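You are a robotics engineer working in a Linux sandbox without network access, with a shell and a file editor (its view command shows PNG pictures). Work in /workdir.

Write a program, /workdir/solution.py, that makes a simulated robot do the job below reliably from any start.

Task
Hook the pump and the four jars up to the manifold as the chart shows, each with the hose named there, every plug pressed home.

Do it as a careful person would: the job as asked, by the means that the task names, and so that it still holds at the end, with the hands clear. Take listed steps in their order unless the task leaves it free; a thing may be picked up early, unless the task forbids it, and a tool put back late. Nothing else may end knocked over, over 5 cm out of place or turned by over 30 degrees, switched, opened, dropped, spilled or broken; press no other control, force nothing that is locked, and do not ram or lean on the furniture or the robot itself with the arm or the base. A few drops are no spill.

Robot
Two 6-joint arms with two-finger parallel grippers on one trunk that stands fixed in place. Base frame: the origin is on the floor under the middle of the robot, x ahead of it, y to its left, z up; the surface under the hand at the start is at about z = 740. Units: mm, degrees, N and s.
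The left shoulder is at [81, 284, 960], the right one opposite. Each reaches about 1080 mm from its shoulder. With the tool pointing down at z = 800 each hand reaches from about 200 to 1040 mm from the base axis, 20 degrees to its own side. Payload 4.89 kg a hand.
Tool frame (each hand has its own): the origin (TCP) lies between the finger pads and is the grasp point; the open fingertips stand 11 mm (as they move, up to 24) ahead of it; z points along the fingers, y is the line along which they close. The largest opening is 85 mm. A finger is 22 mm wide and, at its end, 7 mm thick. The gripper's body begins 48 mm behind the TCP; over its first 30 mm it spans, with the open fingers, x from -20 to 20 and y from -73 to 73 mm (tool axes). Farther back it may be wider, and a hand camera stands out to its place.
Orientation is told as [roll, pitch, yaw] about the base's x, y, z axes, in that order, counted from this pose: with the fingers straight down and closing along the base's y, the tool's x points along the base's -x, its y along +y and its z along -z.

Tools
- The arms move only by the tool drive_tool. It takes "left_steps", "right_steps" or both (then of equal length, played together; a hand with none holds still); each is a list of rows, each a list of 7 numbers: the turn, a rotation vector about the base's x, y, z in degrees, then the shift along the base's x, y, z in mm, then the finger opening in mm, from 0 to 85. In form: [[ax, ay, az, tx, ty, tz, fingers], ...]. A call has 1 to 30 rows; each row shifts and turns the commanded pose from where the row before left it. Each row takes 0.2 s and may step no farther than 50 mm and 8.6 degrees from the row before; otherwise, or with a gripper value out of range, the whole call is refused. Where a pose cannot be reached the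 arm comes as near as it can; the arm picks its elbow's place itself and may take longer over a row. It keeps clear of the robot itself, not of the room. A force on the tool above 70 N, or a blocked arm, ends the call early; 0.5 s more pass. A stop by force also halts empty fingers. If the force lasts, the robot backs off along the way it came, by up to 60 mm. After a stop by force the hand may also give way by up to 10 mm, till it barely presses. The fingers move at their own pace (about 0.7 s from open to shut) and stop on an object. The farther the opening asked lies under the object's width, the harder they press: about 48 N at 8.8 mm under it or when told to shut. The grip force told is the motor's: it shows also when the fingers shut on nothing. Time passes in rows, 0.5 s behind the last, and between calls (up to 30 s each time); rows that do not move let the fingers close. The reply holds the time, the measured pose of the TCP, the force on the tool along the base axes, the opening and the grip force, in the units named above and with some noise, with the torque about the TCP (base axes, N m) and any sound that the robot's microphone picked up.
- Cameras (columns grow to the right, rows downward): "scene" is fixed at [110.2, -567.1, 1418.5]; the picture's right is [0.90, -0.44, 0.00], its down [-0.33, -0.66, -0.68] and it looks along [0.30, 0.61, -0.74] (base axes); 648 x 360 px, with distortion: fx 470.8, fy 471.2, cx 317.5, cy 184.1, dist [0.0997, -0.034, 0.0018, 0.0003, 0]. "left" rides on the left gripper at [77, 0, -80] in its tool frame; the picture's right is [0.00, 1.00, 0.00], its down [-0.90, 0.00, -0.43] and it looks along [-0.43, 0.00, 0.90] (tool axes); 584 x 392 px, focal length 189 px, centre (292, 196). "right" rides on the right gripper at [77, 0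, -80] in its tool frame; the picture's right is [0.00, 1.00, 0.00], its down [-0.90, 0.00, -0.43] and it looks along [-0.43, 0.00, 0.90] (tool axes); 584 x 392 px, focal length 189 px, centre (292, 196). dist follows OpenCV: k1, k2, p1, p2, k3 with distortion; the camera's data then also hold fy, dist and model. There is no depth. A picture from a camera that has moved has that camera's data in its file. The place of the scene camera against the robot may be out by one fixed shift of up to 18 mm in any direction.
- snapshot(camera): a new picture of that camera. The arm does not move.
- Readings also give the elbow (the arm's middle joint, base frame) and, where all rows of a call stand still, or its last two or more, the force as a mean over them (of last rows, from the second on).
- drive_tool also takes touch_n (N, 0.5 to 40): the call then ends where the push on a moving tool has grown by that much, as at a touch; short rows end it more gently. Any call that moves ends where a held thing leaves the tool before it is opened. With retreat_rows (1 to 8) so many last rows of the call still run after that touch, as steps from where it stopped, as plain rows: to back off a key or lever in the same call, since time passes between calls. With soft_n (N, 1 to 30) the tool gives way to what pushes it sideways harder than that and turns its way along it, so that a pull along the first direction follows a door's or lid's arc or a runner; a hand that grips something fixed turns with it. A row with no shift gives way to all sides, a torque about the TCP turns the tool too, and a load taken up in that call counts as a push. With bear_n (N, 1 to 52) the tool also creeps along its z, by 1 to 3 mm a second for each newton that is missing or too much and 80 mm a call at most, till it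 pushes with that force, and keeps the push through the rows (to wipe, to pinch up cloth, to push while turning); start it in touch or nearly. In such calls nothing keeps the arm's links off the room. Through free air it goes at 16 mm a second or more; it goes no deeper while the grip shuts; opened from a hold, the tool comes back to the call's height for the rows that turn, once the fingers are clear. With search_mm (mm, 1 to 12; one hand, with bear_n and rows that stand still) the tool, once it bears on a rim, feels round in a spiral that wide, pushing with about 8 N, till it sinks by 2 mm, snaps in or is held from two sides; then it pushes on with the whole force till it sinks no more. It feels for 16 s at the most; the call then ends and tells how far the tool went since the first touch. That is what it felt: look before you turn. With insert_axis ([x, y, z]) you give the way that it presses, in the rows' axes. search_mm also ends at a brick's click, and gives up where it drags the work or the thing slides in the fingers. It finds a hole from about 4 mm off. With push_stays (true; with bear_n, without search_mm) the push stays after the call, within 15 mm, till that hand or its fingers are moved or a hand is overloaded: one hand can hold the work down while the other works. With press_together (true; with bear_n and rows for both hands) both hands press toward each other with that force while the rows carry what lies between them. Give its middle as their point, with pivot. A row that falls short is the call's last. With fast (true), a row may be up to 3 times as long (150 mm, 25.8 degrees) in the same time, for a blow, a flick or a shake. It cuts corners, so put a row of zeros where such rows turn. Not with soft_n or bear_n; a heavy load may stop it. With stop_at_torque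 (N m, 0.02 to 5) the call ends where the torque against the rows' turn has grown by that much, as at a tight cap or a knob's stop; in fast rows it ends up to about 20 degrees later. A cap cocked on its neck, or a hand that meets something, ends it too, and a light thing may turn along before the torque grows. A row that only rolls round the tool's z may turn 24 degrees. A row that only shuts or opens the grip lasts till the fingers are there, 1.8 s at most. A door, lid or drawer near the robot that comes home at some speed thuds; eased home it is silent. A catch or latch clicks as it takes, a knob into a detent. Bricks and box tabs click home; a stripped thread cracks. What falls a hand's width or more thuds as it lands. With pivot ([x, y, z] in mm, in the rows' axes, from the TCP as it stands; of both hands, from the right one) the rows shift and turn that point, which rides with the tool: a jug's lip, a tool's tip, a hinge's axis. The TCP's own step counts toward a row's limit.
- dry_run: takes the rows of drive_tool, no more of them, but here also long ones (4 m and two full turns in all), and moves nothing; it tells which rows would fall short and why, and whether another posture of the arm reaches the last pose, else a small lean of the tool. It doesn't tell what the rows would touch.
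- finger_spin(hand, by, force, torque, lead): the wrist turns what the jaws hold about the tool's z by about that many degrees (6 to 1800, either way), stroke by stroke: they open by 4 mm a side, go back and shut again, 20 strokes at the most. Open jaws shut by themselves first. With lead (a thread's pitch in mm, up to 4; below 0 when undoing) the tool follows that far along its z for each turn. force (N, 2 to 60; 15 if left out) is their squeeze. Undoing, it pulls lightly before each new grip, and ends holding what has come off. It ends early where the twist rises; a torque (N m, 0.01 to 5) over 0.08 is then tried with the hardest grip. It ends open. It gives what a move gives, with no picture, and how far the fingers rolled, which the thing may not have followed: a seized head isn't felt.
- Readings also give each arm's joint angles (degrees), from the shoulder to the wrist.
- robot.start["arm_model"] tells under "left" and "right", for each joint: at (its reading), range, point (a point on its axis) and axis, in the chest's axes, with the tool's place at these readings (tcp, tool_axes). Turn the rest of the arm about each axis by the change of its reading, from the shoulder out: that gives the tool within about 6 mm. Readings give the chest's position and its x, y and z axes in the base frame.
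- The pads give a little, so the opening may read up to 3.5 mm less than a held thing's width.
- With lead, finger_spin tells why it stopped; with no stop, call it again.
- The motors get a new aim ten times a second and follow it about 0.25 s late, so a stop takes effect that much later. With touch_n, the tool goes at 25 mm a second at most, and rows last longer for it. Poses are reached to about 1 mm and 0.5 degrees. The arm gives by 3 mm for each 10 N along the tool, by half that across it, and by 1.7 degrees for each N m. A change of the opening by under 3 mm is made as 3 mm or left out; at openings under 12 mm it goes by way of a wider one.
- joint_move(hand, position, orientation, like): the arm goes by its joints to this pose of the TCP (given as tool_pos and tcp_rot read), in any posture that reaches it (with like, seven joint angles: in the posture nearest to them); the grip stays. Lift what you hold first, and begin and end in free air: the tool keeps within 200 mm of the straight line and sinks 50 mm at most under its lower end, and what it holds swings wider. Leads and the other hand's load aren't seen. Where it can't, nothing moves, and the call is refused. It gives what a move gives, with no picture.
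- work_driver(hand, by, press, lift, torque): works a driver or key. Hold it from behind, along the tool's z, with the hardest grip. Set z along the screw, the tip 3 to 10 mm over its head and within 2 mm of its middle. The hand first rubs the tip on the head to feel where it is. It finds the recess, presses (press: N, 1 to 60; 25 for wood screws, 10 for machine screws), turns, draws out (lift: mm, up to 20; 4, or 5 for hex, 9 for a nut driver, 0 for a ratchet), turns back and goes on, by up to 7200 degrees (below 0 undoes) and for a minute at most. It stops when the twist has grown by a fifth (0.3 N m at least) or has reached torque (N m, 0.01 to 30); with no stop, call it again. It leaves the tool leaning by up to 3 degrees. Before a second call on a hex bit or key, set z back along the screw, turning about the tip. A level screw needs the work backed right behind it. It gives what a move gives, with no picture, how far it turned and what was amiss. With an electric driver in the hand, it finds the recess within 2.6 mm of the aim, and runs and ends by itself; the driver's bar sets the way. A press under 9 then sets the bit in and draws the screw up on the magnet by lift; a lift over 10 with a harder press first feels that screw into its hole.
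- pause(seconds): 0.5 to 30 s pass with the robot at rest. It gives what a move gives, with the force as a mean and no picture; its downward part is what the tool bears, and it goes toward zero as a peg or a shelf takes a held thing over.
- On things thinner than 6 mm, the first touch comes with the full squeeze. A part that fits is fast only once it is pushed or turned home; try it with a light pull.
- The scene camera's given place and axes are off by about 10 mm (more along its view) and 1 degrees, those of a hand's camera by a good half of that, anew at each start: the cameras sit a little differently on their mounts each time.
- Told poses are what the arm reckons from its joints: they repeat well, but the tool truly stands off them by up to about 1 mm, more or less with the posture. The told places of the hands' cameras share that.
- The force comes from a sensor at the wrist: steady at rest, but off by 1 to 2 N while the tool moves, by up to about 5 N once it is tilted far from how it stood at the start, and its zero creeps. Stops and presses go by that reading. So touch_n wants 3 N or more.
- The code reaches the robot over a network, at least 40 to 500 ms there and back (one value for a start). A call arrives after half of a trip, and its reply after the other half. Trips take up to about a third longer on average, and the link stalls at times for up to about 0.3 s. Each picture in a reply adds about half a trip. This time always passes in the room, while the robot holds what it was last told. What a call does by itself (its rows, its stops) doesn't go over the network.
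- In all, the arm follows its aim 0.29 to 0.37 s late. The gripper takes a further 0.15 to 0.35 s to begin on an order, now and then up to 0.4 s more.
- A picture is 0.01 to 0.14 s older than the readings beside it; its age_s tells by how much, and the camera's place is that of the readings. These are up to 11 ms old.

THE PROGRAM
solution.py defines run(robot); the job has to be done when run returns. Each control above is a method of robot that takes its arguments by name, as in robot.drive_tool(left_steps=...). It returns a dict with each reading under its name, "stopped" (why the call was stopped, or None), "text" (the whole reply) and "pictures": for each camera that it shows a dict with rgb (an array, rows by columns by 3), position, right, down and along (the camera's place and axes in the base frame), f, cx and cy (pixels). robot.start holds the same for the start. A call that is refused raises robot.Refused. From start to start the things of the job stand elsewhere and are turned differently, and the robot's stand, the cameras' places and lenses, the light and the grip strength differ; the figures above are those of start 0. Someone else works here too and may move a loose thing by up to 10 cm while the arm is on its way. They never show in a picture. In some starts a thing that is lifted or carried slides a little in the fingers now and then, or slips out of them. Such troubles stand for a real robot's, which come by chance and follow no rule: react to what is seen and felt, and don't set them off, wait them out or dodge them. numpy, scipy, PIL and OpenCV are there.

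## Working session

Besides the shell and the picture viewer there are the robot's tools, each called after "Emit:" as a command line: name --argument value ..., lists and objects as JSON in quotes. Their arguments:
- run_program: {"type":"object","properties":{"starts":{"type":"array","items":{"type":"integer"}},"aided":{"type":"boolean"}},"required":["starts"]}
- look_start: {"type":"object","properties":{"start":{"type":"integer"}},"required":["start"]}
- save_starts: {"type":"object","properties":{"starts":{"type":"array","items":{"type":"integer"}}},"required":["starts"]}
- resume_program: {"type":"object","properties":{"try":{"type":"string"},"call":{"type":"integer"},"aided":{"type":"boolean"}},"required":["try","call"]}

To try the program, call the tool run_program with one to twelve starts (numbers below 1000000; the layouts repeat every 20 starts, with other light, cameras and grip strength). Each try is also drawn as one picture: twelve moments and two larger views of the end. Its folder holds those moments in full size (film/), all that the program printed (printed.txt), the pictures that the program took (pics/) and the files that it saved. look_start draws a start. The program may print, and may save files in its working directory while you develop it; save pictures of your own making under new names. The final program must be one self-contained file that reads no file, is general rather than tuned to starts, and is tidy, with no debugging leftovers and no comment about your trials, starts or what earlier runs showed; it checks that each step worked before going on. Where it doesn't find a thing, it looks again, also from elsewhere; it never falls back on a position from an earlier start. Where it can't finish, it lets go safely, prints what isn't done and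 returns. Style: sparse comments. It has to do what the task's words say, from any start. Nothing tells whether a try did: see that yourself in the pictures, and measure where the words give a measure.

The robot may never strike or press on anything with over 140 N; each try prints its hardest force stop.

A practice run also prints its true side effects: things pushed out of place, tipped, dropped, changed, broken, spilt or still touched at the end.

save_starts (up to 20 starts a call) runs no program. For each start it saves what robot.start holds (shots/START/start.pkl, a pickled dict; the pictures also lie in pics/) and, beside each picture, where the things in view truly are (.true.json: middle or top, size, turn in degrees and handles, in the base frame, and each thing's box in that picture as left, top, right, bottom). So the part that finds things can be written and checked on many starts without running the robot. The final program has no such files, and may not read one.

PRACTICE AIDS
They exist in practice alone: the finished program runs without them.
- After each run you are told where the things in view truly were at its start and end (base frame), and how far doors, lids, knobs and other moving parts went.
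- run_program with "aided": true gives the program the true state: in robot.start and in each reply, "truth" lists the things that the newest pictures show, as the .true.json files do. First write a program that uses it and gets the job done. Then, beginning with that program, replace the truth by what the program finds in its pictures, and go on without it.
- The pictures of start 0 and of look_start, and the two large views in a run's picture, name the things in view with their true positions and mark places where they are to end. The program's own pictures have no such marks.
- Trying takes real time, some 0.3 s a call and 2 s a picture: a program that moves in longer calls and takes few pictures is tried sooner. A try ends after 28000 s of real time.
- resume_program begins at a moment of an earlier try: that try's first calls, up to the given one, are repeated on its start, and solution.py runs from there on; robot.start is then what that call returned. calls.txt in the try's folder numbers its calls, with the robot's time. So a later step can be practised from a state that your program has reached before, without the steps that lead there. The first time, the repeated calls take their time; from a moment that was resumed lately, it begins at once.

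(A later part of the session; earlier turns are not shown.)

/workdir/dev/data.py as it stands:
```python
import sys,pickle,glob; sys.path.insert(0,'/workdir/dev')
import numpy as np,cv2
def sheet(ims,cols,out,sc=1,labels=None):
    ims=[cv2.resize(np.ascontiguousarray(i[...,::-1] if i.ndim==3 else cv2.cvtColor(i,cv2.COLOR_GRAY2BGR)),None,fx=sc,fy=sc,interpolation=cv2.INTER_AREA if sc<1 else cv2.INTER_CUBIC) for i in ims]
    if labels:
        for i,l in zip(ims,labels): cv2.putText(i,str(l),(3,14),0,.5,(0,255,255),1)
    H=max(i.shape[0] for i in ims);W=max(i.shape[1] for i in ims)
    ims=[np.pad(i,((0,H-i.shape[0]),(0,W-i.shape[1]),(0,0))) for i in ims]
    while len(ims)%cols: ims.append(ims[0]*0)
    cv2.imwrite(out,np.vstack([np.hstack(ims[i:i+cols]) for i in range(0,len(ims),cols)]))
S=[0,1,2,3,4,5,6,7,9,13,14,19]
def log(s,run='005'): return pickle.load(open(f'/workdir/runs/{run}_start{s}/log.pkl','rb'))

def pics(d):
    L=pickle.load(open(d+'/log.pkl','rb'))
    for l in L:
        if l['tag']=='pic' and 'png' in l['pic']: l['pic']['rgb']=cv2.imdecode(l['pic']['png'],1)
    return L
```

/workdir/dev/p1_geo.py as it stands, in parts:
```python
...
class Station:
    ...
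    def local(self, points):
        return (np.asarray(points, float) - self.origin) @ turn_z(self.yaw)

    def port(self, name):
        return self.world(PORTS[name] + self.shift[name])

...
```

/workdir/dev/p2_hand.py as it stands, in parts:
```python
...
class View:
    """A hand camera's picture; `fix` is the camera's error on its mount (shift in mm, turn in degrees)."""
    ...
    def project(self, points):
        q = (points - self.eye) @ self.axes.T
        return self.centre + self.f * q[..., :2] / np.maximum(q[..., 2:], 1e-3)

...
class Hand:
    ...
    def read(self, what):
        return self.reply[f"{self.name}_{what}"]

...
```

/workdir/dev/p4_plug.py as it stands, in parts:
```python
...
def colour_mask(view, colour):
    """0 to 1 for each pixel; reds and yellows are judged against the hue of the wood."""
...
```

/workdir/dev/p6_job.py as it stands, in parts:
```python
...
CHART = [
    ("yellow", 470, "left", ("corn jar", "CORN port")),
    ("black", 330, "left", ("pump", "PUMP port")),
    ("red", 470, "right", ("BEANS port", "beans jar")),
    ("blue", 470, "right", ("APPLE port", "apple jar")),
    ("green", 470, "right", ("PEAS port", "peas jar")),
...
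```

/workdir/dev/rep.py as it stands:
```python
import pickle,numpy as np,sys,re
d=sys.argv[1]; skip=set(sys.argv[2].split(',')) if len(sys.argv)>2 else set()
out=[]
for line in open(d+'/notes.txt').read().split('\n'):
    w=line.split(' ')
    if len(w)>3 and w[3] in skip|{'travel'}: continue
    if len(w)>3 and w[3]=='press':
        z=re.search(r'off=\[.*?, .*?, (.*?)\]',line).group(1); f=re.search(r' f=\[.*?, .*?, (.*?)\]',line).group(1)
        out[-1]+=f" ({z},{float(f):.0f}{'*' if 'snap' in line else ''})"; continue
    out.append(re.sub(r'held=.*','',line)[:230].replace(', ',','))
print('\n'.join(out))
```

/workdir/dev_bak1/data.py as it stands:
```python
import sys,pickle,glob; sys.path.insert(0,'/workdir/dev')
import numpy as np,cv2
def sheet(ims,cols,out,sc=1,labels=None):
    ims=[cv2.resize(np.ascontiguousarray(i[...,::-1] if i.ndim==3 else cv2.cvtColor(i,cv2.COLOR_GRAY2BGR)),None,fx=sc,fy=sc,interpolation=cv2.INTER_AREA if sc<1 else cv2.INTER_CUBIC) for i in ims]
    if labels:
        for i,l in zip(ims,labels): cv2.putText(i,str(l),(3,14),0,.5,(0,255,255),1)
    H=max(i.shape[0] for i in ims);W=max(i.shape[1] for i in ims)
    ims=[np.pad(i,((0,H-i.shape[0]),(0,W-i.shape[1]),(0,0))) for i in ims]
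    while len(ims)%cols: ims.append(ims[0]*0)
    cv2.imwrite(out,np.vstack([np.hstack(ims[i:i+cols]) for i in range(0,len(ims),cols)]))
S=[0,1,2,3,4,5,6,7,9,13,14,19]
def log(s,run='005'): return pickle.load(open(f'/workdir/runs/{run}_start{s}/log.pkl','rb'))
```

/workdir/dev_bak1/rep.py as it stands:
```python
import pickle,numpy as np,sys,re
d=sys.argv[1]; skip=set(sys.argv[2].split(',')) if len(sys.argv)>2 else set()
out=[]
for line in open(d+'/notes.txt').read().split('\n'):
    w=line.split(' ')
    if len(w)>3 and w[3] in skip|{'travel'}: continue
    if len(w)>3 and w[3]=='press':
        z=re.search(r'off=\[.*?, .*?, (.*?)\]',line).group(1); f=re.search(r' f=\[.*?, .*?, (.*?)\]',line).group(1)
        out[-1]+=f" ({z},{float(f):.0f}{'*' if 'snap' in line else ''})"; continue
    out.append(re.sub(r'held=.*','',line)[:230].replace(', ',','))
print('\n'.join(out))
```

Emit:
run_program --starts '[2,9,13,5,6,8,15,19]' --aided true

```text
start 2: the program ran to its end; ended at 714 s after 458 calls; force stops 0; side effects: none; picture: runs/011_start2/film.png
truly, at the start (base frame, mm): black hose middle [419.0, 601.0, 753.0]; black hose plug middle [315.0, 617.0, 756.0], turned 38.0 degrees; black hose plug middle [316.0, 579.0, 756.0], turned -36.0 degrees; yellow hose middle [451.0, 677.0, 752.0]; yellow hose plug middle [313.0, 693.0, 756.0], turned 15.0 degrees; yellow hose plug middle [314.0, 655.0, 756.0], turned -12.0 degrees; red hose middle [455.0, -32.0, 752.0]; red hose plug middle [316.0, -23.0, 756.0], turned 14.0 degrees; red hose plug middle [318.0, -61.0, 756.0], turned -6.0 degrees; blue hose middle [460.0, -111.0, 752.0]; blue hose plug middle [321.0, -101.0, 756.0], turned 14.0 degrees; blue hose plug middle [324.0, -139.0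, 756.0], turned -9.0 degrees; green hose middle [449.0, 47.0, 752.0]; green hose plug middle [310.0, 55.0, 756.0], turned 17.0 degrees; green hose plug middle [313.0, 17.0, 756.0], turned -7.0 degrees; peas jar with adapter middle [504.0, 181.0, 825.0], turned -90.0 degrees
truly, at the end (base frame, mm): black hose middle [369.0, 407.0, 907.0]; black hose plug middle [379.0, 370.0, 792.0], turned 15.0 degrees; black hose plug middle [390.0, 465.0, 820.0], turned -101.0 degrees; yellow hose middle [401.0, 365.0, 885.0]; yellow hose plug middle [379.0, 214.0, 793.0], turned 122.0 degrees; yellow hose plug middle [504.0, 469.0, 904.0], turned -139.0 degrees; red hose middle [417.0, 399.0, 951.0]; red hose plug middle [504.0, 373.0, 904.0], turned -74.0 degrees; blue hose middle [483.0, 257.0, 884.0]; blue hose plug middle [379.0, 162.0, 792.0], turned 179.0 degrees; blue hose plug middle [504.0, 277.0, 904.0], turned -1.0 degrees; green hose middle [505.0, 235.0, 897.0]; green hose plug middle [505.0, 180.0, 904.0], turned -19.0 degrees
[] 1

start 9: the program ran to its end; ended at 713 s after 552 calls; force stops 0; side effects: none; picture: runs/011_start9/film.png
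truly, at the start (base frame, mm): black hose middle [402.0, 595.0, 753.0]; black hose plug middle [297.0, 609.0, 756.0], turned 40.0 degrees; black hose plug middle [299.0, 571.0, 756.0], turned -35.0 degrees; yellow hose middle [432.0, 673.0, 752.0]; yellow hose plug middle [293.0, 685.0, 756.0], turned 16.0 degrees; yellow hose plug middle [295.0, 647.0, 756.0], turned -11.0 degrees; red hose middle [436.0, -34.0, 752.0]; red hose plug middle [298.0, -11.0, 756.0], turned 8.0 degrees; red hose plug middle [297.0, -49.0, 756.0], turned -11.0 degrees; blue hose middle [434.0, -113.0, 752.0]; blue hose plug middle [296.0, -89.0, 756.0], turned 9.0 degrees; blue hose plug middle [295.0, -127.0, 756.0], turned -15.0 degrees; green hose middle [438.0, 45.0, 752.0]; green hose plug middle [300.0, 67.0, 756.0], turned 12.0 degrees; green hose plug middle [299.0, 29.0, 756.0], turned -12.0 degrees; peas jar with adapter middle [493.0, 179.0, 825.0], turned -90.0 degrees
truly, at the end (base frame, mm): black hose middle [361.0, 423.0, 908.0]; black hose plug middle [366.0, 367.0, 794.0], turned 89.0 degrees; black hose plug middle [377.0, 462.0, 820.0], turned -98.0 degrees; yellow hose middle [390.0, 365.0, 893.0]; yellow hose plug middle [368.0, 212.0, 792.0], turned 150.0 degrees; yellow hose plug middle [491.0, 467.0, 904.0], turned -139.0 degrees; red hose middle [399.0, 394.0, 953.0]; red hose plug middle [367.0, 315.0, 792.0], turned -149.0 degrees; red hose plug middle [491.0, 372.0, 904.0], turned -68.0 degrees; blue hose middle [453.0, 258.0, 905.0]; blue hose plug middle [368.0, 159.0, 793.0], turned -180.0 degrees; blue hose plug middle [492.0, 276.0, 904.0], turned 1.0 degrees; green hose middle [486.0, 249.0, 921.0]; green hose plug middle [368.0, 263.0, 792.0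], turned -180.0 degrees; green hose plug middle [494.0, 180.0, 904.0], turned -20.0 degrees
[('black', ['PUMP port'])] 4

start 13: the program ran to its end; ended at 1050 s after 606 calls; force stops 0; side effects: none; picture: runs/011_start13/film.png
truly, at the start (base frame, mm): black hose middle [581.0, 581.0, 753.0]; black hose plug middle [476.0, 573.0, 756.0], turned 52.0 degrees; black hose plug middle [485.0, 536.0, 756.0], turned -23.0 degrees; yellow hose middle [594.0, 663.0, 752.0]; yellow hose plug middle [456.0, 647.0, 756.0], turned 28.0 degrees; yellow hose plug middle [466.0, 610.0, 756.0], turned 1.0 degrees; red hose middle [571.0, -86.0, 752.0]; red hose plug middle [433.0, -67.0, 756.0], turned 9.0 degrees; red hose plug middle [433.0, -105.0, 756.0], turned -10.0 degrees; blue hose middle [570.0, -165.0, 752.0]; blue hose plug middle [433.0, -145.0, 756.0], turned 10.0 degrees; blue hose plug middle [432.0, -183.0, 756.0], turned -14.0 degrees; green hose middle [571.0, -7.0, 752.0]; green hose plug middle [433.0, 11.0, 756.0], turned 13.0 degrees; green hose plug middle [433.0, -27.0, 756.0], turned -11.0 degrees; corn jar with adapter middle [654.0, 419.0, 825.0], turned -90.0 degrees
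truly, at the end (base frame, mm): black hose middle [580.0, 475.0, 850.0]; black hose plug middle [540.0, 415.0, 820.0], turned -138.0 degrees; black hose plug middle [497.0, 512.0, 759.0], turned -98.0 degrees; yellow hose middle [556.0, 317.0, 899.0]; yellow hose plug middle [529.0, 164.0, 792.0], turned 122.0 degrees; yellow hose plug middle [654.0, 419.0, 904.0], turned -147.0 degrees; red hose middle [556.0, 351.0, 947.0]; red hose plug middle [529.0, 268.0, 792.0], turned -179.0 degrees; red hose plug middle [653.0, 323.0, 904.0], turned -81.0 degrees; blue hose middle [563.0, 235.0, 907.0]; blue hose plug middle [529.0, 112.0, 792.0], turned -180.0 degrees; blue hose plug middle [654.0, 227.0, 904.0], turned -1.0 degrees; green hose middle [647.0, 186.0, 903.0]; green hose plug middle [529.0, 216.0, 793.0], turned 179.0 degrees; green hose plug middle [655.0, 131.0, 904.0], turned -21.0 degrees
[('black', ['PUMP port'])] 4

start 5: the program ran to its end; ended at 720 s after 415 calls; force stops 0; side effects: none; picture: runs/011_start5/film.png
truly, at the start (base frame, mm): black hose middle [430.0, 505.0, 753.0]; black hose plug middle [325.0, 520.0, 756.0], turned 39.0 degrees; black hose plug middle [327.0, 482.0, 756.0], turned -35.0 degrees; yellow hose middle [460.0, 583.0, 752.0]; yellow hose plug middle [322.0, 596.0, 756.0], turned 16.0 degrees; yellow hose plug middle [324.0, 558.0, 756.0], turned -11.0 degrees; red hose middle [435.0, -122.0, 752.0]; red hose plug middle [296.0, -113.0, 756.0], turned 14.0 degrees; red hose plug middle [299.0, -151.0, 756.0], turned -6.0 degrees; blue hose middle [441.0, -201.0, 752.0]; blue hose plug middle [302.0, -191.0, 756.0], turned 15.0 degrees; green hose middle [429.0, -43.0, 752.0]; green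 hose plug middle [290.0, -35.0, 756.0], turned 17.0 degrees; green hose plug middle [293.0, -73.0, 756.0], turned -7.0 degrees; peas jar with adapter middle [511.0, 80.0, 825.0], turned -90.0 degrees; corn jar with adapter middle [512.0, 368.0, 825.0], turned -90.0 degrees
truly, at the end (base frame, mm): black hose middle [383.0, 313.0, 905.0]; black hose plug middle [387.0, 269.0, 792.0], turned -112.0 degrees; black hose plug middle [398.0, 364.0, 820.0], turned -120.0 degrees; yellow hose middle [412.0, 265.0, 903.0]; yellow hose plug middle [387.0, 114.0, 792.0], turned 121.0 degrees; yellow hose plug middle [512.0, 368.0, 904.0], turned -149.0 degrees; red hose middle [462.0, 301.0, 925.0]; red hose plug middle [387.0, 217.0, 792.0], turned 180.0 degrees; red hose plug middle [512.0, 272.0, 904.0], turned -70.0 degrees; blue hose middle [416.0, 185.0, 909.0]; blue hose plug middle [386.0, 61.0, 792.0], turned -180.0 degrees; blue hose plug middle [511.0, 176.0, 905.0], turned 0.0 degrees; green hose middle [438.0, 178.0, 960.0]; green hose plug middle [387.0, 165.0, 792.0], turned 176.0 degrees; green hose plug middle [511.0, 80.0, 904.0], turned -20.0 degrees
[] 0

start 6: the program ran to its end; ended at 570 s after 433 calls; force stops 0; side effects: none; picture: runs/011_start6/film.png
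truly, at the start (base frame, mm): black hose middle [414.0, 550.0, 753.0]; black hose plug middle [309.0, 560.0, 756.0], turned 42.0 degrees; black hose plug middle [312.0, 522.0, 756.0], turned -32.0 degrees; yellow hose middle [441.0, 629.0, 752.0]; yellow hose plug middle [302.0, 636.0, 756.0], turned 19.0 degrees; yellow hose plug middle [305.0, 598.0, 756.0], turned -8.0 degrees; red hose middle [453.0, -94.0, 752.0]; red hose plug middle [314.0, -75.0, 756.0], turned 9.0 degrees; red hose plug middle [314.0, -113.0, 756.0], turned -10.0 degrees; blue hose middle [452.0, -173.0, 752.0]; blue hose plug middle [314.0, -153.0, 756.0], turned 10.0 degrees; blue hose plug middle [314.0, -191.0, 756.0], turned -13.0 degrees; green hose middle [453.0, -15.0, 752.0]; green hose plug middle [315.0, 3.0, 756.0], turned 13.0 degrees; green hose plug middle [315.0, -35.0, 756.0], turned -11.0 degrees; peas jar with adapter middle [504.0, 131.0, 825.0], turned -90.0 degrees
truly, at the end (base frame, mm): black hose middle [383.0, 359.0, 907.0]; black hose plug middle [379.0, 320.0, 792.0], turned -58.0 degrees; black hose plug middle [390.0, 415.0, 820.0], turned -100.0 degrees; yellow hose middle [406.0, 306.0, 921.0]; yellow hose plug middle [379.0, 164.0, 792.0], turned 141.0 degrees; yellow hose plug middle [504.0, 419.0, 905.0], turned -138.0 degrees; red hose middle [398.0, 319.0, 964.0]; red hose plug middle [379.0, 268.0, 792.0], turned -170.0 degrees; red hose plug middle [504.0, 323.0, 904.0], turned -70.0 degrees; blue hose middle [408.0, 231.0, 916.0]; blue hose plug middle [379.0, 112.0, 792.0], turned 174.0 degrees; blue hose plug middle [504.0, 227.0, 904.0], turned -12.0 degrees; green hose middle [456.0, 198.0, 922.0]; green hose plug middle [379.0, 216.0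, 792.0], turned -180.0 degrees; green hose plug middle [504.0, 130.0, 904.0], turned -20.0 degrees
[] 0

start 8: the program ran to its end; ended at 627 s after 410 calls; force stops 0; side effects: none; picture: runs/011_start8/film.png
truly, at the start (base frame, mm): black hose middle [514.0, 591.0, 753.0]; black hose plug middle [411.0, 614.0, 756.0], turned 35.0 degrees; black hose plug middle [410.0, 576.0, 756.0], turned -40.0 degrees; yellow hose middle [551.0, 666.0, 752.0]; yellow hose plug middle [414.0, 690.0, 756.0], turned 11.0 degrees; yellow hose plug middle [413.0, 652.0, 756.0], turned -16.0 degrees; red hose middle [548.0, -25.0, 752.0]; red hose plug middle [409.0, -13.0, 756.0], turned 12.0 degrees; red hose plug middle [410.0, -51.0, 756.0], turned -7.0 degrees; blue hose middle [551.0, -104.0, 752.0]; blue hose plug middle [412.0, -91.0, 756.0], turned 13.0 degrees; blue hose plug middle [414.0, -128.0, 756.0], turned -11.0 degrees; green hose middle [544.0, 54.0, 752.0]; green hose plug middle [405.0, 65.0, 756.0], turned 16.0 degrees; green hose plug middle [407.0, 27.0, 756.0], turned -8.0 degrees; peas jar with adapter middle [604.0, 181.0, 825.0], turned -90.0 degrees
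truly, at the end (base frame, mm): black hose middle [476.0, 412.0, 904.0]; black hose plug middle [479.0, 370.0, 792.0], turned -110.0 degrees; black hose plug middle [490.0, 465.0, 820.0], turned -129.0 degrees; yellow hose middle [506.0, 362.0, 904.0]; yellow hose plug middle [479.0, 214.0, 793.0], turned 140.0 degrees; yellow hose plug middle [604.0, 469.0, 904.0], turned -136.0 degrees; red hose middle [564.0, 399.0, 931.0]; red hose plug middle [479.0, 318.0, 792.0], turned -161.0 degrees; red hose plug middle [604.0, 373.0, 904.0], turned -82.0 degrees; blue hose middle [583.0, 257.0, 884.0]; blue hose plug middle [479.0, 162.0, 792.0], turned 179.0 degrees; blue hose plug middle [604.0, 277.0, 904.0], turned -1.0 degrees; green hose middle [600.0, 236.0, 899.0]; green hose plug middle [479.0, 266.0, 792.0], turned 179.0 degrees; green hose plug middle [603.0, 180.0, 904.0], turned -21.0 degrees
[] 0

start 15: the program ran to its end; ended at 955 s after 614 calls; force stops 0; side effects: none; picture: runs/011_start15/film.png
truly, at the start (base frame, mm): black hose middle [473.0, 574.0, 753.0]; black hose plug middle [368.0, 566.0, 756.0], turned 52.0 degrees; black hose plug middle [378.0, 529.0, 756.0], turned -22.0 degrees; yellow hose middle [487.0, 656.0, 752.0]; yellow hose plug middle [349.0, 639.0, 756.0], turned 28.0 degrees; yellow hose plug middle [358.0, 602.0, 756.0], turned 1.0 degrees; red hose middle [508.0, -87.0, 752.0]; red hose plug middle [369.0, -71.0, 756.0], turned 11.0 degrees; red hose plug middle [370.0, -109.0, 756.0], turned -9.0 degrees; blue hose middle [509.0, -166.0, 752.0]; blue hose plug middle [370.0, -149.0, 756.0], turned 11.0 degrees; blue hose plug middle [371.0, -187.0, 756.0], turned -12.0 degrees; green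 hose middle [506.0, -8.0, 752.0]; green hose plug middle [367.0, 7.0, 756.0], turned 14.0 degrees; green hose plug middle [368.0, -31.0, 756.0], turned -10.0 degrees; corn jar with adapter middle [535.0, 417.0, 825.0], turned -90.0 degrees
truly, at the end (base frame, mm): black hose middle [309.0, 398.0, 804.0]; yellow hose middle [440.0, 312.0, 904.0]; yellow hose plug middle [411.0, 162.0, 792.0], turned 131.0 degrees; yellow hose plug middle [535.0, 417.0, 904.0], turned -147.0 degrees; red hose middle [508.0, 349.0, 899.0]; red hose plug middle [411.0, 266.0, 792.0], turned -170.0 degrees; red hose plug middle [535.0, 321.0, 904.0], turned -14.0 degrees; blue hose middle [517.0, 207.0, 881.0]; blue hose plug middle [412.0, 110.0, 792.0], turned -180.0 degrees; blue hose plug middle [536.0, 226.0, 904.0], turned 0.0 degrees; green hose middle [533.0, 198.0, 921.0]; green hose plug middle [411.0, 214.0, 792.0], turned -180.0 degrees; green hose plug middle [536.0, 129.0, 904.0], turned -80.0 degrees
[('black', ['PUMP port'])] 4

start 19: the program ran to its end; ended at 697 s after 447 calls; force stops 0; side effects: none; picture: runs/011_start19/film.png
truly, at the start (base frame, mm): black hose middle [590.0, 491.0, 753.0]; black hose plug middle [486.0, 476.0, 756.0], turned 55.0 degrees; black hose plug middle [498.0, 440.0, 756.0], turned -19.0 degrees; yellow hose middle [598.0, 574.0, 752.0]; yellow hose plug middle [462.0, 548.0, 756.0], turned 32.0 degrees; yellow hose plug middle [474.0, 512.0, 756.0], turned 5.0 degrees; red hose middle [601.0, -190.0, 752.0]; red hose plug middle [465.0, -160.0, 756.0], turned 5.0 degrees; red hose plug middle [462.0, -198.0, 756.0], turned -15.0 degrees; blue hose middle [595.0, -269.0, 752.0]; blue hose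 plug middle [459.0, -238.0, 756.0], turned 6.0 degrees; blue hose plug middle [456.0, -276.0, 756.0], turned -18.0 degrees; green hose middle [607.0, -111.0, 752.0]; green hose plug middle [471.0, -82.0, 756.0], turned 9.0 degrees; green hose plug middle [468.0, -120.0, 756.0], turned -15.0 degrees; corn jar with adapter middle [654.0, 319.0, 825.0], turned -90.0 degrees
truly, at the end (base frame, mm): black hose middle [537.0, 258.0, 901.0]; black hose plug middle [529.0, 220.0, 792.0], turned -159.0 degrees; black hose plug middle [540.0, 315.0, 820.0], turned -159.0 degrees; yellow hose middle [562.0, 212.0, 921.0]; yellow hose plug middle [529.0, 64.0, 792.0], turned 122.0 degrees; yellow hose plug middle [654.0, 319.0, 904.0], turned -147.0 degrees; red hose middle [545.0, 235.0, 954.0]; red hose plug middle [529.0, 168.0, 792.0], turned -179.0 degrees; red hose plug middle [654.0, 223.0, 904.0], turned -10.0 degrees; blue hose middle [632.0, 108.0, 881.0]; blue hose plug middle [529.0, 12.0, 792.0], turned 180.0 degrees; blue hose plug middle [653.0, 127.0, 904.0], turned -1.0 degrees; green hose middle [649.0, 86.0, 899.0]; green hose plug middle [529.0, 116.0, 792.0], turned 179.0 degrees; green hose plug middle [654.0, 30.0, 904.0], turned -21.0 degrees
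[] 0
```

```bash
cd /workdir; for s in 9 13 15; do echo == $s; python dev/rep.py runs/011_start$s dry,closed,down,calibrated,spot,parked 2>/dev/null | awk '/colour=black/{f=1} /colour=red/{f=0} f' | cut -c1-190 | head -34; done
```

```text
== 9
c113 t150 p25 found colour=black plugs=(([-125.2,249.5,16.0],2.5,-0.0,0.85),([-126.9,287.4,16.0],3.0,-0.0,0.82),([-119.1,274.2,55.7],-3.3,-30.5,0.31))
c116 t156 p25 grasp cost=52.1 tilt=50 yaw=2.5
c117 t156 p26 pregrasp d=[-0.73,-0.07,0.0] turn=0.03 dip=-0.0 q=0.88
c123 t168 p27 seat port=pump turn=80.0 pitch=-40.0 cost=21.7
c124 t168 p28 over colour=black opening=18.4 slid=-0.01 q=0.0 
c124 t168 p28 hole off=[-0.0,1.0]
c127 t174 p28 touch tap=(0,0) off=[0.5,0.2,9.6,-0.2,-0.2] f=[0.4,0.7,-0.2] (11.5,11) (9.3,11) (8.7,18) (7.3,27) (6.2,30)
c137 t186 p28 shoulder off=[-0.1,0.3,6.1,0.2,-0.3] (10.5,11) (9.7,24) (7.6,30*)
c145 t196 p29 seated port=pump stopped=None snapped=True
c155 t208 p32 found colour=black plugs=(([-144.3,269.9,3.3],-60.2,0.23,0.48),([-44.4,205.8,111.7],127.3,37.0,0.31))
c156 t212 p32 TROUBLE text=there is no room to take the black plug
c168 t224 p35 found colour=black plugs=()
c177 t231 p38 found colour=black plugs=(([-118.3,245.2,3.5],-111.4,-88.1,0.32))
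c186 t239 p41 found colour=black plugs=(([-117.5,246.3,13.6],-102.2,41.2,0.46))
c189 t247 p41 grasp cost=64.0 tilt=40 yaw=-102.2
c190 t247 p42 pregrasp d=[-2.9,-8.2,4.2] turn=1.1 dip=34.3 q=0.88
c190 t247 p42 TROUBLE text=the black plug has moved
c202 t260 p45 found colour=black plugs=(([-119.6,242.9,25.4],-99.4,36.1,0.58))
c205 t269 p45 grasp cost=72.8 tilt=35 yaw=-99.4
c206 t269 p46 pregrasp d=[0.0,-1.9,-3.4] turn=-0.53 dip=38.7 q=0.86
c218 t290 p47 seat port=PUMP port turn=60.0 pitch=-55.0 cost=40.3
c219 t290 p48 over colour=black opening=16.0 slid=1.0 q=0.0 
c219 t290 p48 hole off=[1.4,1.9]
c222 t296 p48 touch tap=(0,0) off=[0.4,-1.0,8.7,0.2,-0.4] f=[0.1,0.0,-1.1] (10.1,6) (9.4,16) (8.1,30)
c230 t306 p48 shoulder off=[-0.5,-0.2,9.1,-0.4,-0.1] (13.9,11) (12.4,22) (10.6,30) (10.0,43) (9.6,54)
c240 t318 p49 seated port=PUMP port stopped=None snapped=False
c240 t318 p49 TROUBLE text=the black plug didn't snap into the PUMP port
c252 t331 p52 found colour=black plugs=(([-64.8,44.4,61.6],-4.3,-80.3,0.4))
c261 t342 p55 found colour=black plugs=()
c270 t350 p58 found colour=black plugs=()
c279 t359 p61 found colour=black plugs=()
c288 t367 p64 found colour=black plugs=()
c298 t382 p67 found colour=black plugs=(([-64.2,43.9,60.3],-151.5,78.5,0.4),([-62.1,128.5,92.0],48.3,21.3,0.33))
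c298 t382 p67 TROUBLE text=no loose black plug is to be seen
== 13
c118 t210 p26 found colour=black plugs=(([-110.2,300.6,16.0],16.0,-0.0,0.53),([-100.1,263.6,16.0],16.2,-0.0,0.45),([-107.9,269.7,27.6],47.5,45.6,0.3))
c121 t218 p26 grasp cost=10.0 tilt=50 yaw=16.0
c122 t218 p27 pregrasp d=[1.1,-0.2,0.0] turn=-0.81 dip=-0.0 q=0.65
c128 t232 p28 seat port=pump turn=40.0 pitch=-40.0 cost=8.0
c129 t232 p29 over colour=black opening=18.5 slid=2.9 q=0.4 
c129 t232 p29 hole off=[-0.15,-0.06]
c132 t240 p29 touch tap=(0,0) off=[0.6,0.0,9.3,-0.5,-0.2] f=[0.9,0.5,-0.9] (10.7,7) (9.1,14) (7.4,20) (4.0,22*)
c140 t253 p30 seated port=pump stopped=None snapped=True
c150 t267 p33 found colour=black plugs=(([-86.7,233.2,8.0],-20.4,-0.0,0.41))
c159 t280 p36 found colour=black plugs=(([-87.6,233.7,16.0],-27.5,-0.0,0.38))
c168 t295 p39 found colour=black plugs=(([-89.0,235.5,18.4],-18.1,24.4,0.32))
c177 t310 p42 found colour=black plugs=()
c186 t322 p45 found colour=black plugs=()
c195 t336 p48 found colour=black plugs=()
c195 t336 p48 TROUBLE text=no loose black plug is to be seen
c207 t359 p51 found colour=black plugs=(([-86.6,233.1,8.0],-20.0,-0.0,0.37))
c216 t372 p54 found colour=black plugs=(([-88.3,233.4,16.0],-28.7,-0.0,0.43),([-94.9,241.3,30.4],-5.4,52.8,0.37))
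c225 t386 p57 found colour=black plugs=(([-88.6,235.3,18.9],-17.6,23.9,0.3))
c234 t401 p60 found colour=black plugs=()
c243 t415 p63 found colour=black plugs=()
c252 t429 p66 found colour=black plugs=()
c252 t429 p66 TROUBLE text=no loose black plug is to be seen
c264 t453 p69 found colour=black plugs=(([-87.0,233.4,8.0],-20.2,-0.0,0.38),([-91.0,236.0,24.3],-18.9,36.0,0.36))
c273 t466 p72 found colour=black plugs=(([-87.5,233.5,16.0],-29.3,-0.0,0.4),([-93.6,241.2,31.2],-10.2,49.1,0.33))
c282 t481 p75 found colour=black plugs=(([-88.9,235.9,17.9],-19.6,27.3,0.31))
c291 t495 p78 found colour=black plugs=()
c300 t508 p81 found colour=black plugs=()
c309 t522 p84 found colour=black plugs=()
c309 t522 p84 TROUBLE text=no loose black plug is to be seen
c321 t545 p87 found colour=black plugs=(([-86.9,233.3,8.0],-20.4,-0.0,0.36))
c330 t557 p90 found colour=black plugs=(([-88.0,233.8,16.0],-28.9,-0.0,0.38),([-94.7,241.2,30.1],-5.1,52.5,0.34))
c339 t572 p93 found colour=black plugs=(([-90.1,234.0,20.7],-20.2,27.6,0.32))
c348 t587 p96 found colour=black plugs=()
c357 t599 p99 found colour=black plugs=()
== 15
c115 t190 p27 found colour=black plugs=(([-99.4,295.4,16.0],15.6,-0.0,0.61),([-89.3,258.2,12.9],15.7,3.6,0.54))
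c118 t197 p27 grasp cost=15.2 tilt=55 yaw=15.7
c119 t197 p28 pregrasp d=[-2.3,-0.7,-4.0] turn=-0.84 dip=-2.4 q=0.83
c125 t211 p29 seat port=pump turn=60.0 pitch=-35.0 cost=12.6
c126 t211 p30 over colour=black opening=18.5 slid=1.6 q=0.54 
c126 t211 p30 hole off=[-0.44,-0.26]
c129 t218 p30 touch tap=(0,0) off=[0.7,-0.2,11.7,-0.2,0.0] f=[-0.1,0.8,0.3] (11.9,11) (11.9,19)
c134 t225 p30 touch tap=(3,0) off=[1.7,3.1,11.7,0.0,0.2] f=[0.8,0.2,0.1] (12.0,11) (11.9,20)
c139 t232 p30 touch tap=(-3,0) off=[-2.1,-2.4,11.8,0.0,0.2] f=[1.4,1.0,0.5] (11.9,11) (11.8,19)
c144 t239 p30 touch tap=(6,0) off=[3.0,5.1,10.2,0.1,0.0] f=[-0.2,0.9,-1.9] (10.5,7) (8.4,12) (8.3,20) (6.7,28) (5.9,31)
c154 t254 p30 shoulder off=[-0.0,-0.6,5.8,-0.3,0.3] (10.6,10) (10.1,21) (8.4,27) (5.4,30*)
c163 t268 p31 seated port=pump stopped=None snapped=True
c173 t282 p34 found colour=black plugs=(([-101.3,251.6,2.3],-49.8,-7.5,0.35))
c182 t292 p37 found colour=black plugs=(([-89.6,248.3,28.4],-31.0,49.6,0.38),([-86.0,239.0,8.0],-44.6,-0.0,0.37),([-105.5,262.7,41.6],-25.0,-16.8,0.3))
c191 t305 p40 found colour=black plugs=()
c200 t316 p43 found colour=black plugs=(([29.2,295.7,20.9],-88.5,40.4,0.35))
c209 t327 p46 found colour=black plugs=(([10.0,310.1,29.8],-23.4,-57.5,0.31))
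c218 t340 p49 found colour=black plugs=()
c218 t340 p49 TROUBLE text=no loose black plug is to be seen
c230 t361 p52 found colour=black plugs=()
c239 t371 p55 found colour=black plugs=()
c248 t384 p58 found colour=black plugs=()
c257 t396 p61 found colour=black plugs=()
c266 t406 p64 found colour=black plugs=()
c275 t419 p67 found colour=black plugs=()
c275 t419 p67 TROUBLE text=no loose black plug is to be seen
c287 t439 p70 found colour=black plugs=()
c296 t449 p73 found colour=black plugs=()
c305 t462 p76 found colour=black plugs=()
c314 t473 p79 found colour=black plugs=()
c323 t484 p82 found colour=black plugs=()
c332 t496 p85 found colour=black plugs=()
c332 t496 p85 TROUBLE text=no loose black plug is to be seen
c344 t516 p88 found colour=black plugs=()
```

```bash
cd /workdir/dev; cat >> data.py <<'E'
def load_code(g,parts=('p1_geo','p2_hand','p3_station','p4_plug','p5_plan','p6_job')):
    exec(''.join(open(f'/workdir/dev/{p}.py').read() for p in parts),g)
def crop(im,uv,h=48):
    im=np.pad(im,((h,h),(h,h))+((0,0),)*(im.ndim-2)); u,v=np.clip(np.round(uv).astype(int),0,[583,391]); return im[v:v+2*h,u:u+2*h]
E
cat > t_blk.py <<'E'
from data import *
load_code(globals())
ims=[];lab=[]
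for s,ns in ((9,(30,31,32,42)),(13,(31,32,33,34)),(15,(25,32,33,34))):
    L=pics(f'/workdir/runs/011_start{s}'); P={l['n']:l for l in L if l['tag']=='pic'}
    st=[l for l in L if l['tag']=='calibrated'][1]; st=Station(st['origin'],st['yaw'])
    a=[];b=[]
    T=[np.array(t['centre']) for n in ns[1:] for t in P[n]['truth'] if t['name']=='black hose plug']
    T=[t for t in T if t[2]<800]; print(s,[st.local(t).round() for t in T[:3]])
    for n in ns:
        l=P[n]; v=View(l['pic'],l['pose'],l['op'],l['fix'])
        uv=v.project(T[0]); a.append(crop(v.rgb,uv)); b.append(crop((colour_mask(v,'black')*255).astype(np.uint8),uv))
    for x,y,n in zip(a,b,ns): ims+= [x,y]; lab+=[f'{s}:{n}','']
sheet(ims,6,'/tmp/a.png',2.3,lab)
E
python t_blk.py
```

```text
9 [array([-153.,  276.,   24.]), array([-140.,  275.,   25.]), array([-118.,  247.,   23.])]
13 [array([-95., 238.,  18.]), array([-95., 238.,  18.]), array([-95., 238.,  18.])]
15 [array([-118.,  288.,   23.]), array([-115.,  259.,   24.]), array([-91., 248.,  23.])]
```

View /tmp/a.png

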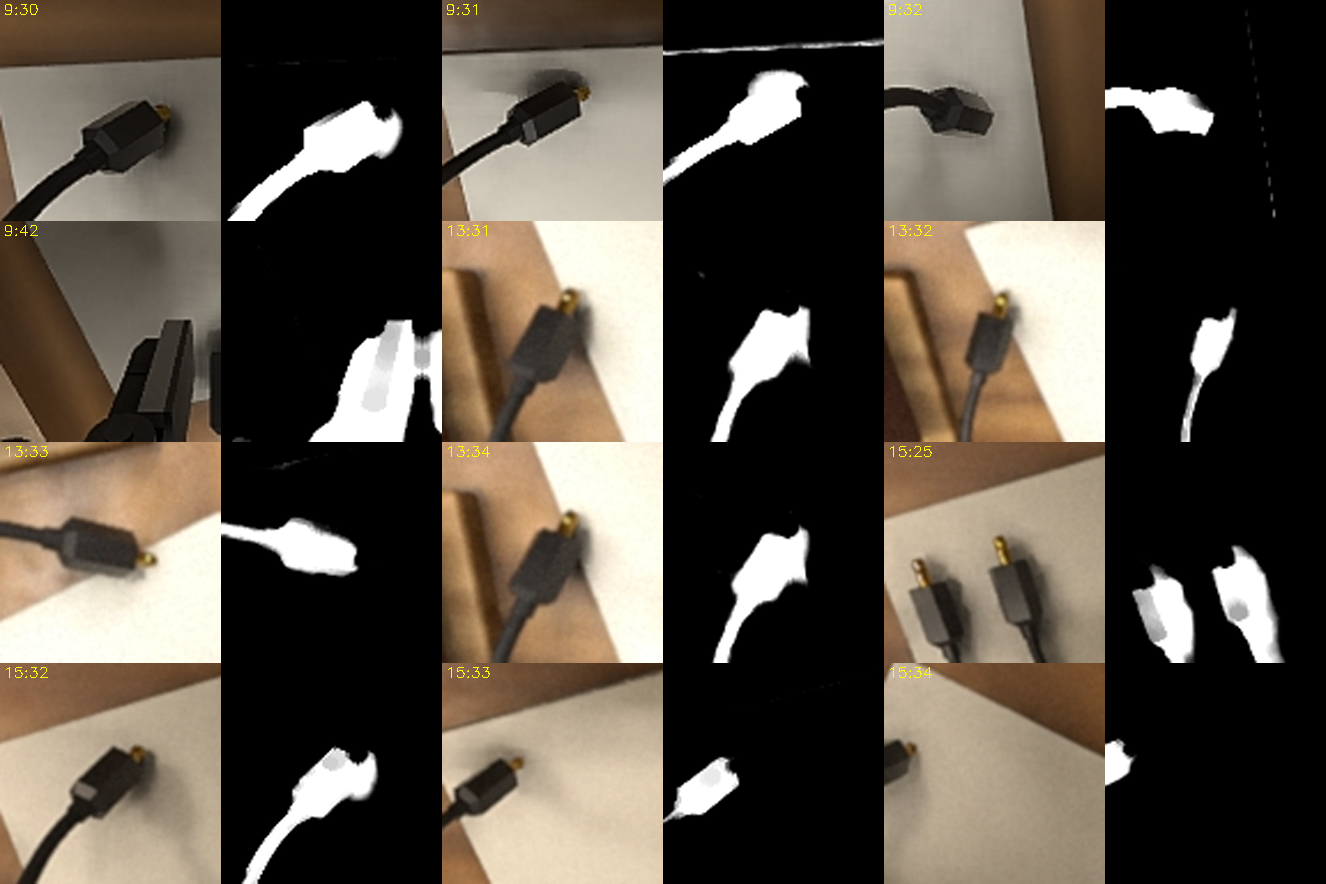

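```bash
cd /workdir/dev; cat > t_blk2.py <<'E'
from data import *
load_code(globals())
ims=[];lab=[]
for s,ns in ((9,(29,30,31,32)),(15,(31,32,33,34))):
    L=pics(f'/workdir/runs/011_start{s}'); P={l['n']:l for l in L if l['tag']=='pic'}
    st=[l for l in L if l['tag']=='calibrated'][1]; st=Station(st['origin'],st['yaw'])
    for n in range(ns[0]-1,ns[0]+16):
        l=P[n]; T=[t for t in l['truth'] if t['name']=='black hose plug' and np.linalg.norm(st.local(t['centre'])-[-53,140,80])>9]
        print(s,n,st.local(l['pose'][:3]).round(),l['pose'][3:].round(),[(st.local(t['centre']).round().tolist(),t['yaw'],t['tilt']) for t in T])
    for n in ns: ims.append(P[n]['pic']['rgb']); lab.append(f'{s}:{n}')
sheet(ims,4,'/tmp/a.png',.7,lab)
E
python t_blk2.py
```

```text
9 28 [-56. 122. 163.] [ 80. -40.] [([-146.0, 286.0, 26.0], 155.0, 36), ([-53.0, 137.0, 142.0], -100.0, 1)]
9 29 [-70.  50. 156.] [ 80. -40.] [([-145.0, 283.0, 25.0], -168.0, 42)]
9 30 [-65. 337. 109.] [ 0. 10.] [([-145.0, 282.0, 25.0], -165.0, 41)]
9 31 [-138.  288.  135.] [  0. -10.] [([-153.0, 276.0, 24.0], -144.0, 45)]
9 32 [-116.  298.  110.] [80. 10.] [([-140.0, 275.0, 25.0], -143.0, 39)]
9 33 [-82. 271. 109.] [ 0. 10.] [([-144.0, 273.0, 26.0], -143.0, 37)]
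9 34 [-154.  320.  136.] [  0. -10.] [([-217.0, 296.0, 114.0], -135.0, 19)]
9 35 [-96. 330. 109.] [-40.  10.] [([-155.0, 305.0, 83.0], -146.0, 17)]
9 36 [-59. 341. 109.] [ 1. 10.] [([-86.0, 300.0, 72.0], -165.0, 13)]
9 37 [-130.  340.  136.] [  0. -10.] [([-184.0, 312.0, 105.0], -144.0, 10)]
9 38 [-74. 279. 109.] [40. 10.] [([-114.0, 256.0, 26.0], -138.0, 32)]
9 39 [-72. 261. 110.] [40. 10.] [([-116.0, 255.0, 26.0], -124.0, 37)]
9 40 [-50. 263. 136.] [-39. -10.] [([-116.0, 254.0, 25.0], -120.0, 38)]
9 41 [-131.  171.  185.] [  0. -10.] [([-117.0, 246.0, 21.0], -77.0, 57)]
9 42 [-110.  277.   71.] [-102.   -1.] [([-118.0, 247.0, 23.0], -64.0, 49)]
9 43 [-56. 297. 108.] [ 0. 10.] [([-118.0, 247.0, 23.0], -64.0, 49)]
9 44 [-128.  297.  136.] [  1. -10.] [([-118.0, 247.0, 23.0], -64.0, 49)]
15 30 [-62. 126. 165.] [ 60. -35.] [([-120.0, 290.0, 25.0], 152.0, 37), ([-56.0, 137.0, 143.0], -125.0, 8)]
15 31 [-99.  63. 155.] [ 60. -35.] [([-118.0, 288.0, 23.0], 162.0, 47)]
15 32 [-37. 345. 107.] [ 0. 10.] [([-118.0, 288.0, 23.0], 164.0, 47)]
15 33 [-110.  295.  133.] [  0. -10.] [([-115.0, 259.0, 24.0], -150.0, 38)]
15 34 [-53. 285. 108.] [40. 10.] [([-91.0, 248.0, 23.0], 174.0, 46)]
15 35 [-57. 340. 108.] [ 0. 10.] [([-94.0, 251.0, 25.0], 161.0, 34)]
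15 36 [-130.  340.  135.] [ -0. -10.] [([-94.0, 251.0, 25.0], 161.0, 34)]
15 37 [-72. 401. 107.] [-40.  10.] [([-94.0, 251.0, 25.0], 161.0, 34)]
15 38 [-22. 260. 158.] [40. 10.] [([-73.0, 243.0, 25.0], 154.0, 37)]
15 39 [-130.  171.  184.] [  0. -10.] [([-76.0, 243.0, 26.0], 160.0, 26)]
15 40 [-101.  212.  135.] [-40. -10.] [([-76.0, 243.0, 26.0], 160.0, 26)]
15 41 [102. 330. 107.] [-0. 10.] [([29.0, 301.0, 23.0], 123.0, 45)]
15 42 [ 30. 330. 134.] [  0. -10.] [([26.0, 303.0, 24.0], 139.0, 41)]
15 43 [ 87. 271. 107.] [40. 10.] [([23.0, 304.0, 24.0], 149.0, 40)]
15 44 [-57. 490. 107.] [ 0. 10.] [([18.0, 305.0, 23.0], 164.0, 43)]
15 45 [-130.  489.  135.] [ -0. -10.] [([17.0, 305.0, 23.0], 171.0, 45)]
15 46 [-73. 430. 107.] [40. 10.] [([16.0, 305.0, 23.0], 173.0, 46)]
```

View /tmp/a.png

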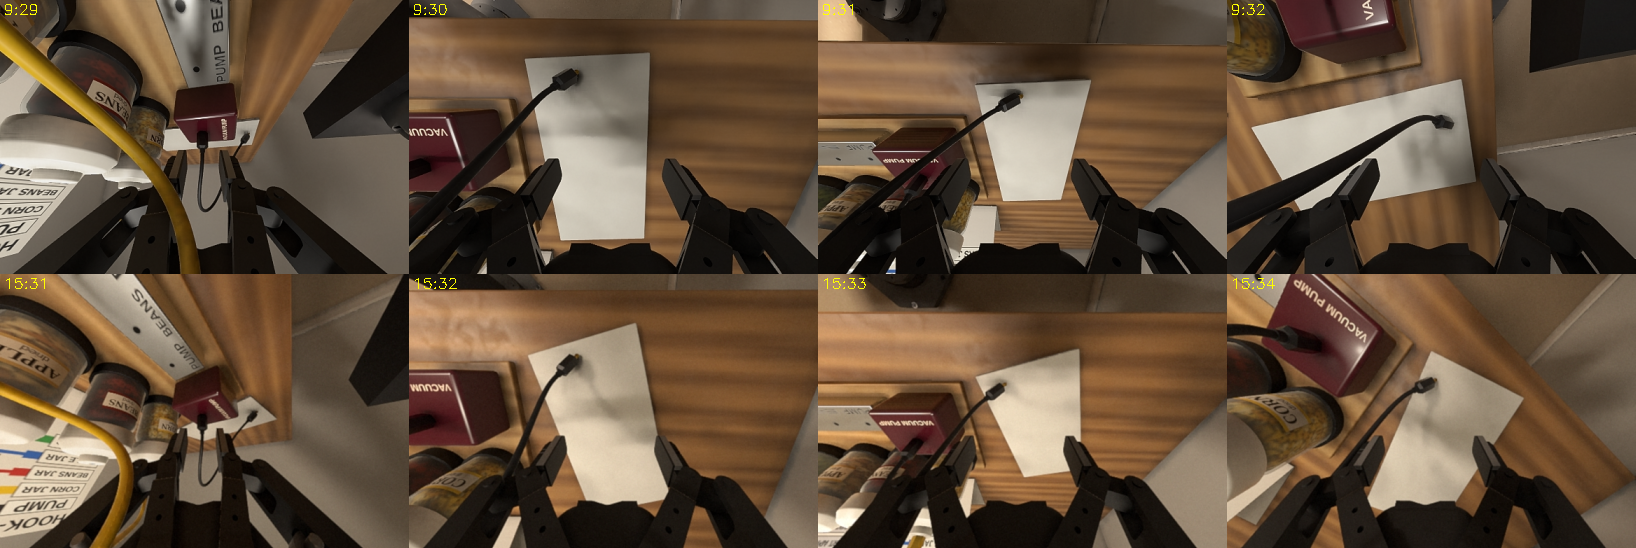

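```bash
cd /workdir/dev; cat > t_mv.py <<'E'
from data import *
load_code(globals())
for s in (2,9,13,5,6,8,15,19):
    L=pickle.load(open(f'/workdir/runs/011_start{s}/log.pkl','rb'))
    st=[l for l in L if l['tag']=='calibrated'][1]; st=Station(st['origin'],st['yaw'])
    done=set(); out=[]
    for i,l in enumerate(L):
        if l['tag']=='seated' and l['snapped']:
            col=[c for c in CHART if l['port']==c[3][0]]
            if not col or col[0][0] in done: continue
            col=col[0]; done.add(col[0]); P=[m for m in L[i-1:] if m['tag']=='pic'][:5]
            T=[[st.local(t['centre']) for t in m['truth'] if t['name']==col[0]+' hose plug' and np.linalg.norm(t['centre']-st.port(l['port']))>20] for m in P]
            T=np.array([t[0] for t in T if t]); H=[t for m in P[:2] for t in m['truth'] if t['name']==col[0]+' hose'][0]
            f=[m for m in L[i:] if m['tag']=='found'][0]['plugs']
            f=f[0] if f else (0,0,0,0)
            out.append(f"{col[0][:3]} {T[0].round().astype(int).tolist()} mv{np.linalg.norm(T-T[0],axis=1).max():.0f} top{H['foot_top_z'][1]-740:.0f} az{f[1]:.0f} dip{f[2]:.0f}")
    print(s,' | '.join(out).replace(', ',','))
print(H)
E
python t_mv.py
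```

```text
Traceback (most recent call last):
  File "/workdir/dev/t_mv.py", line 16, in <module>
    out.append(f"{col[0][:3]} {T[0].round().astype(int).tolist()} mv{np.linalg.norm(T-T[0],axis=1).max():.0f} top{H['foot_top_z'][1]-740:.0f} az{f[1]:.0f} dip{f[2]:.0f}")
                                                                                                                  ~^^^^^^^^^^^^^^
KeyError: 'foot_top_z'
```

```bash
cd /workdir/dev; sed -i "s/H\['foot_top_z'\]\[1\]-740/H['centre'][2]+H['size'][2]\/2-740/" t_mv.py; python t_mv.py
```

```text
Traceback (most recent call last):
  File "/workdir/dev/t_mv.py", line 16, in <module>
    out.append(f"{col[0][:3]} {T[0].round().astype(int).tolist()} mv{np.linalg.norm(T-T[0],axis=1).max():.0f} top{H['centre'][2]+H['size'][2]/2-740:.0f} az{f[1]:.0f} dip{f[2]:.0f}")
                                                                                                                                 ~^^^^^^^^
KeyError: 'size'
```

```bash
cd /workdir/dev; python - <<'E'
import pickle
L=pickle.load(open('/workdir/runs/011_start5/log.pkl','rb'))
P=[l for l in L if l['tag']=='pic']
for t in P[30]['truth']: print(str(t)[:420])
E
```

```text
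{'name': 'black hose', 'centre': [385.0, 461.0, 897.0], 'corners': [[323.0, 510.0, 783.0], [398.0, 363.0, 917.0], [399.0, 367.0, 928.0], [399.0, 501.0, 915.0]], 'top_z': 956.0}
{'name': 'black hose plug', 'centre': [312.0, 520.0, 764.0], 'size': [16.0, 18.0, 40.0], 'yaw': 156.0, 'tilt': 38, 'foot_top_z': [743.0, 786.0]}
{'name': 'black hose plug', 'centre': [398.0, 364.0, 882.0], 'size': [16.0, 18.0, 40.0], 'yaw': -120.0, 'tilt': 1, 'foot_top_z': [862.0, 902.0]}
{'name': 'yellow hose', 'centre': [423.0, 253.0, 921.0], 'corners': [[385.0, 114.0, 827.0], [386.0, 113.0, 816.0], [512.0, 368.0, 928.0], [512.0, 368.0, 928.0]], 'top_z': 985.0}
{'name': 'yellow hose plug', 'centre': [386.0, 113.0, 792.0], 'size': [16.0, 18.0, 40.0], 'yaw': 120.0, 'tilt': 1, 'foot_top_z': [772.0, 812.0]}
{'name': 'yellow hose plug', 'centre': [512.0, 368.0, 904.0], 'size': [16.0, 18.0, 40.0], 'yaw': -150.0, 'tilt': 0, 'foot_top_z': [884.0, 924.0]}
{'name': 'red hose', 'centre': [435.0, -122.0, 752.0], 'corners': [[320.0, -111.0, 756.0], [323.0, -149.0, 756.0], [529.0, -138.0, 751.0], [534.0, -99.0, 751.0]], 'top_z': 756.0}
{'name': 'red hose plug', 'centre': [296.0, -113.0, 756.0], 'size': [16.0, 18.0, 40.0], 'yaw': 14.0, 'tilt': 90, 'foot_top_z': [748.0, 764.0]}
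{'name': 'red hose plug', 'centre': [299.0, -151.0, 756.0], 'size': [16.0, 18.0, 40.0], 'yaw': -6.0, 'tilt': 90, 'foot_top_z': [748.0, 764.0]}
{'name': 'blue hose', 'centre': [441.0, -201.0, 752.0], 'corners': [[326.0, -189.0, 756.0], [328.0, -227.0, 756.0], [534.0, -218.0, 751.0], [531.0, -171.0, 751.0]], 'top_z': 756.0}
{'name': 'blue hose plug', 'centre': [302.0, -191.0, 756.0], 'size': [16.0, 18.0, 40.0], 'yaw': 15.0, 'tilt': 90, 'foot_top_z': [748.0, 764.0]}
{'name': 'blue hose plug', 'centre': [305.0, -229.0, 756.0], 'size': [16.0, 18.0, 40.0], 'yaw': -9.0, 'tilt': 90, 'foot_top_z': [748.0, 764.0]}
{'name': 'green hose', 'centre': [429.0, -43.0, 752.0], 'corners': [[314.0, -33.0, 756.0], [317.0, -71.0, 756.0], [523.0, -59.0, 751.0], [519.0, -12.0, 751.0]], 'top_z': 756.0}
{'name': 'green hose plug', 'centre': [290.0, -35.0, 756.0], 'size': [16.0, 18.0, 40.0], 'yaw': 17.0, 'tilt': 90, 'foot_top_z': [748.0, 764.0]}
{'name': 'green hose plug', 'centre': [293.0, -73.0, 756.0], 'size': [16.0, 18.0, 40.0], 'yaw': -7.0, 'tilt': 90, 'foot_top_z': [748.0, 764.0]}
{'name': 'corn jar with adapter', 'centre': [513.0, 368.0, 825.0], 'size': [84.0, 84.0, 142.0], 'yaw': -90.0, 'tilt': 0, 'foot_top_z': [754.0, 896.0]}
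```

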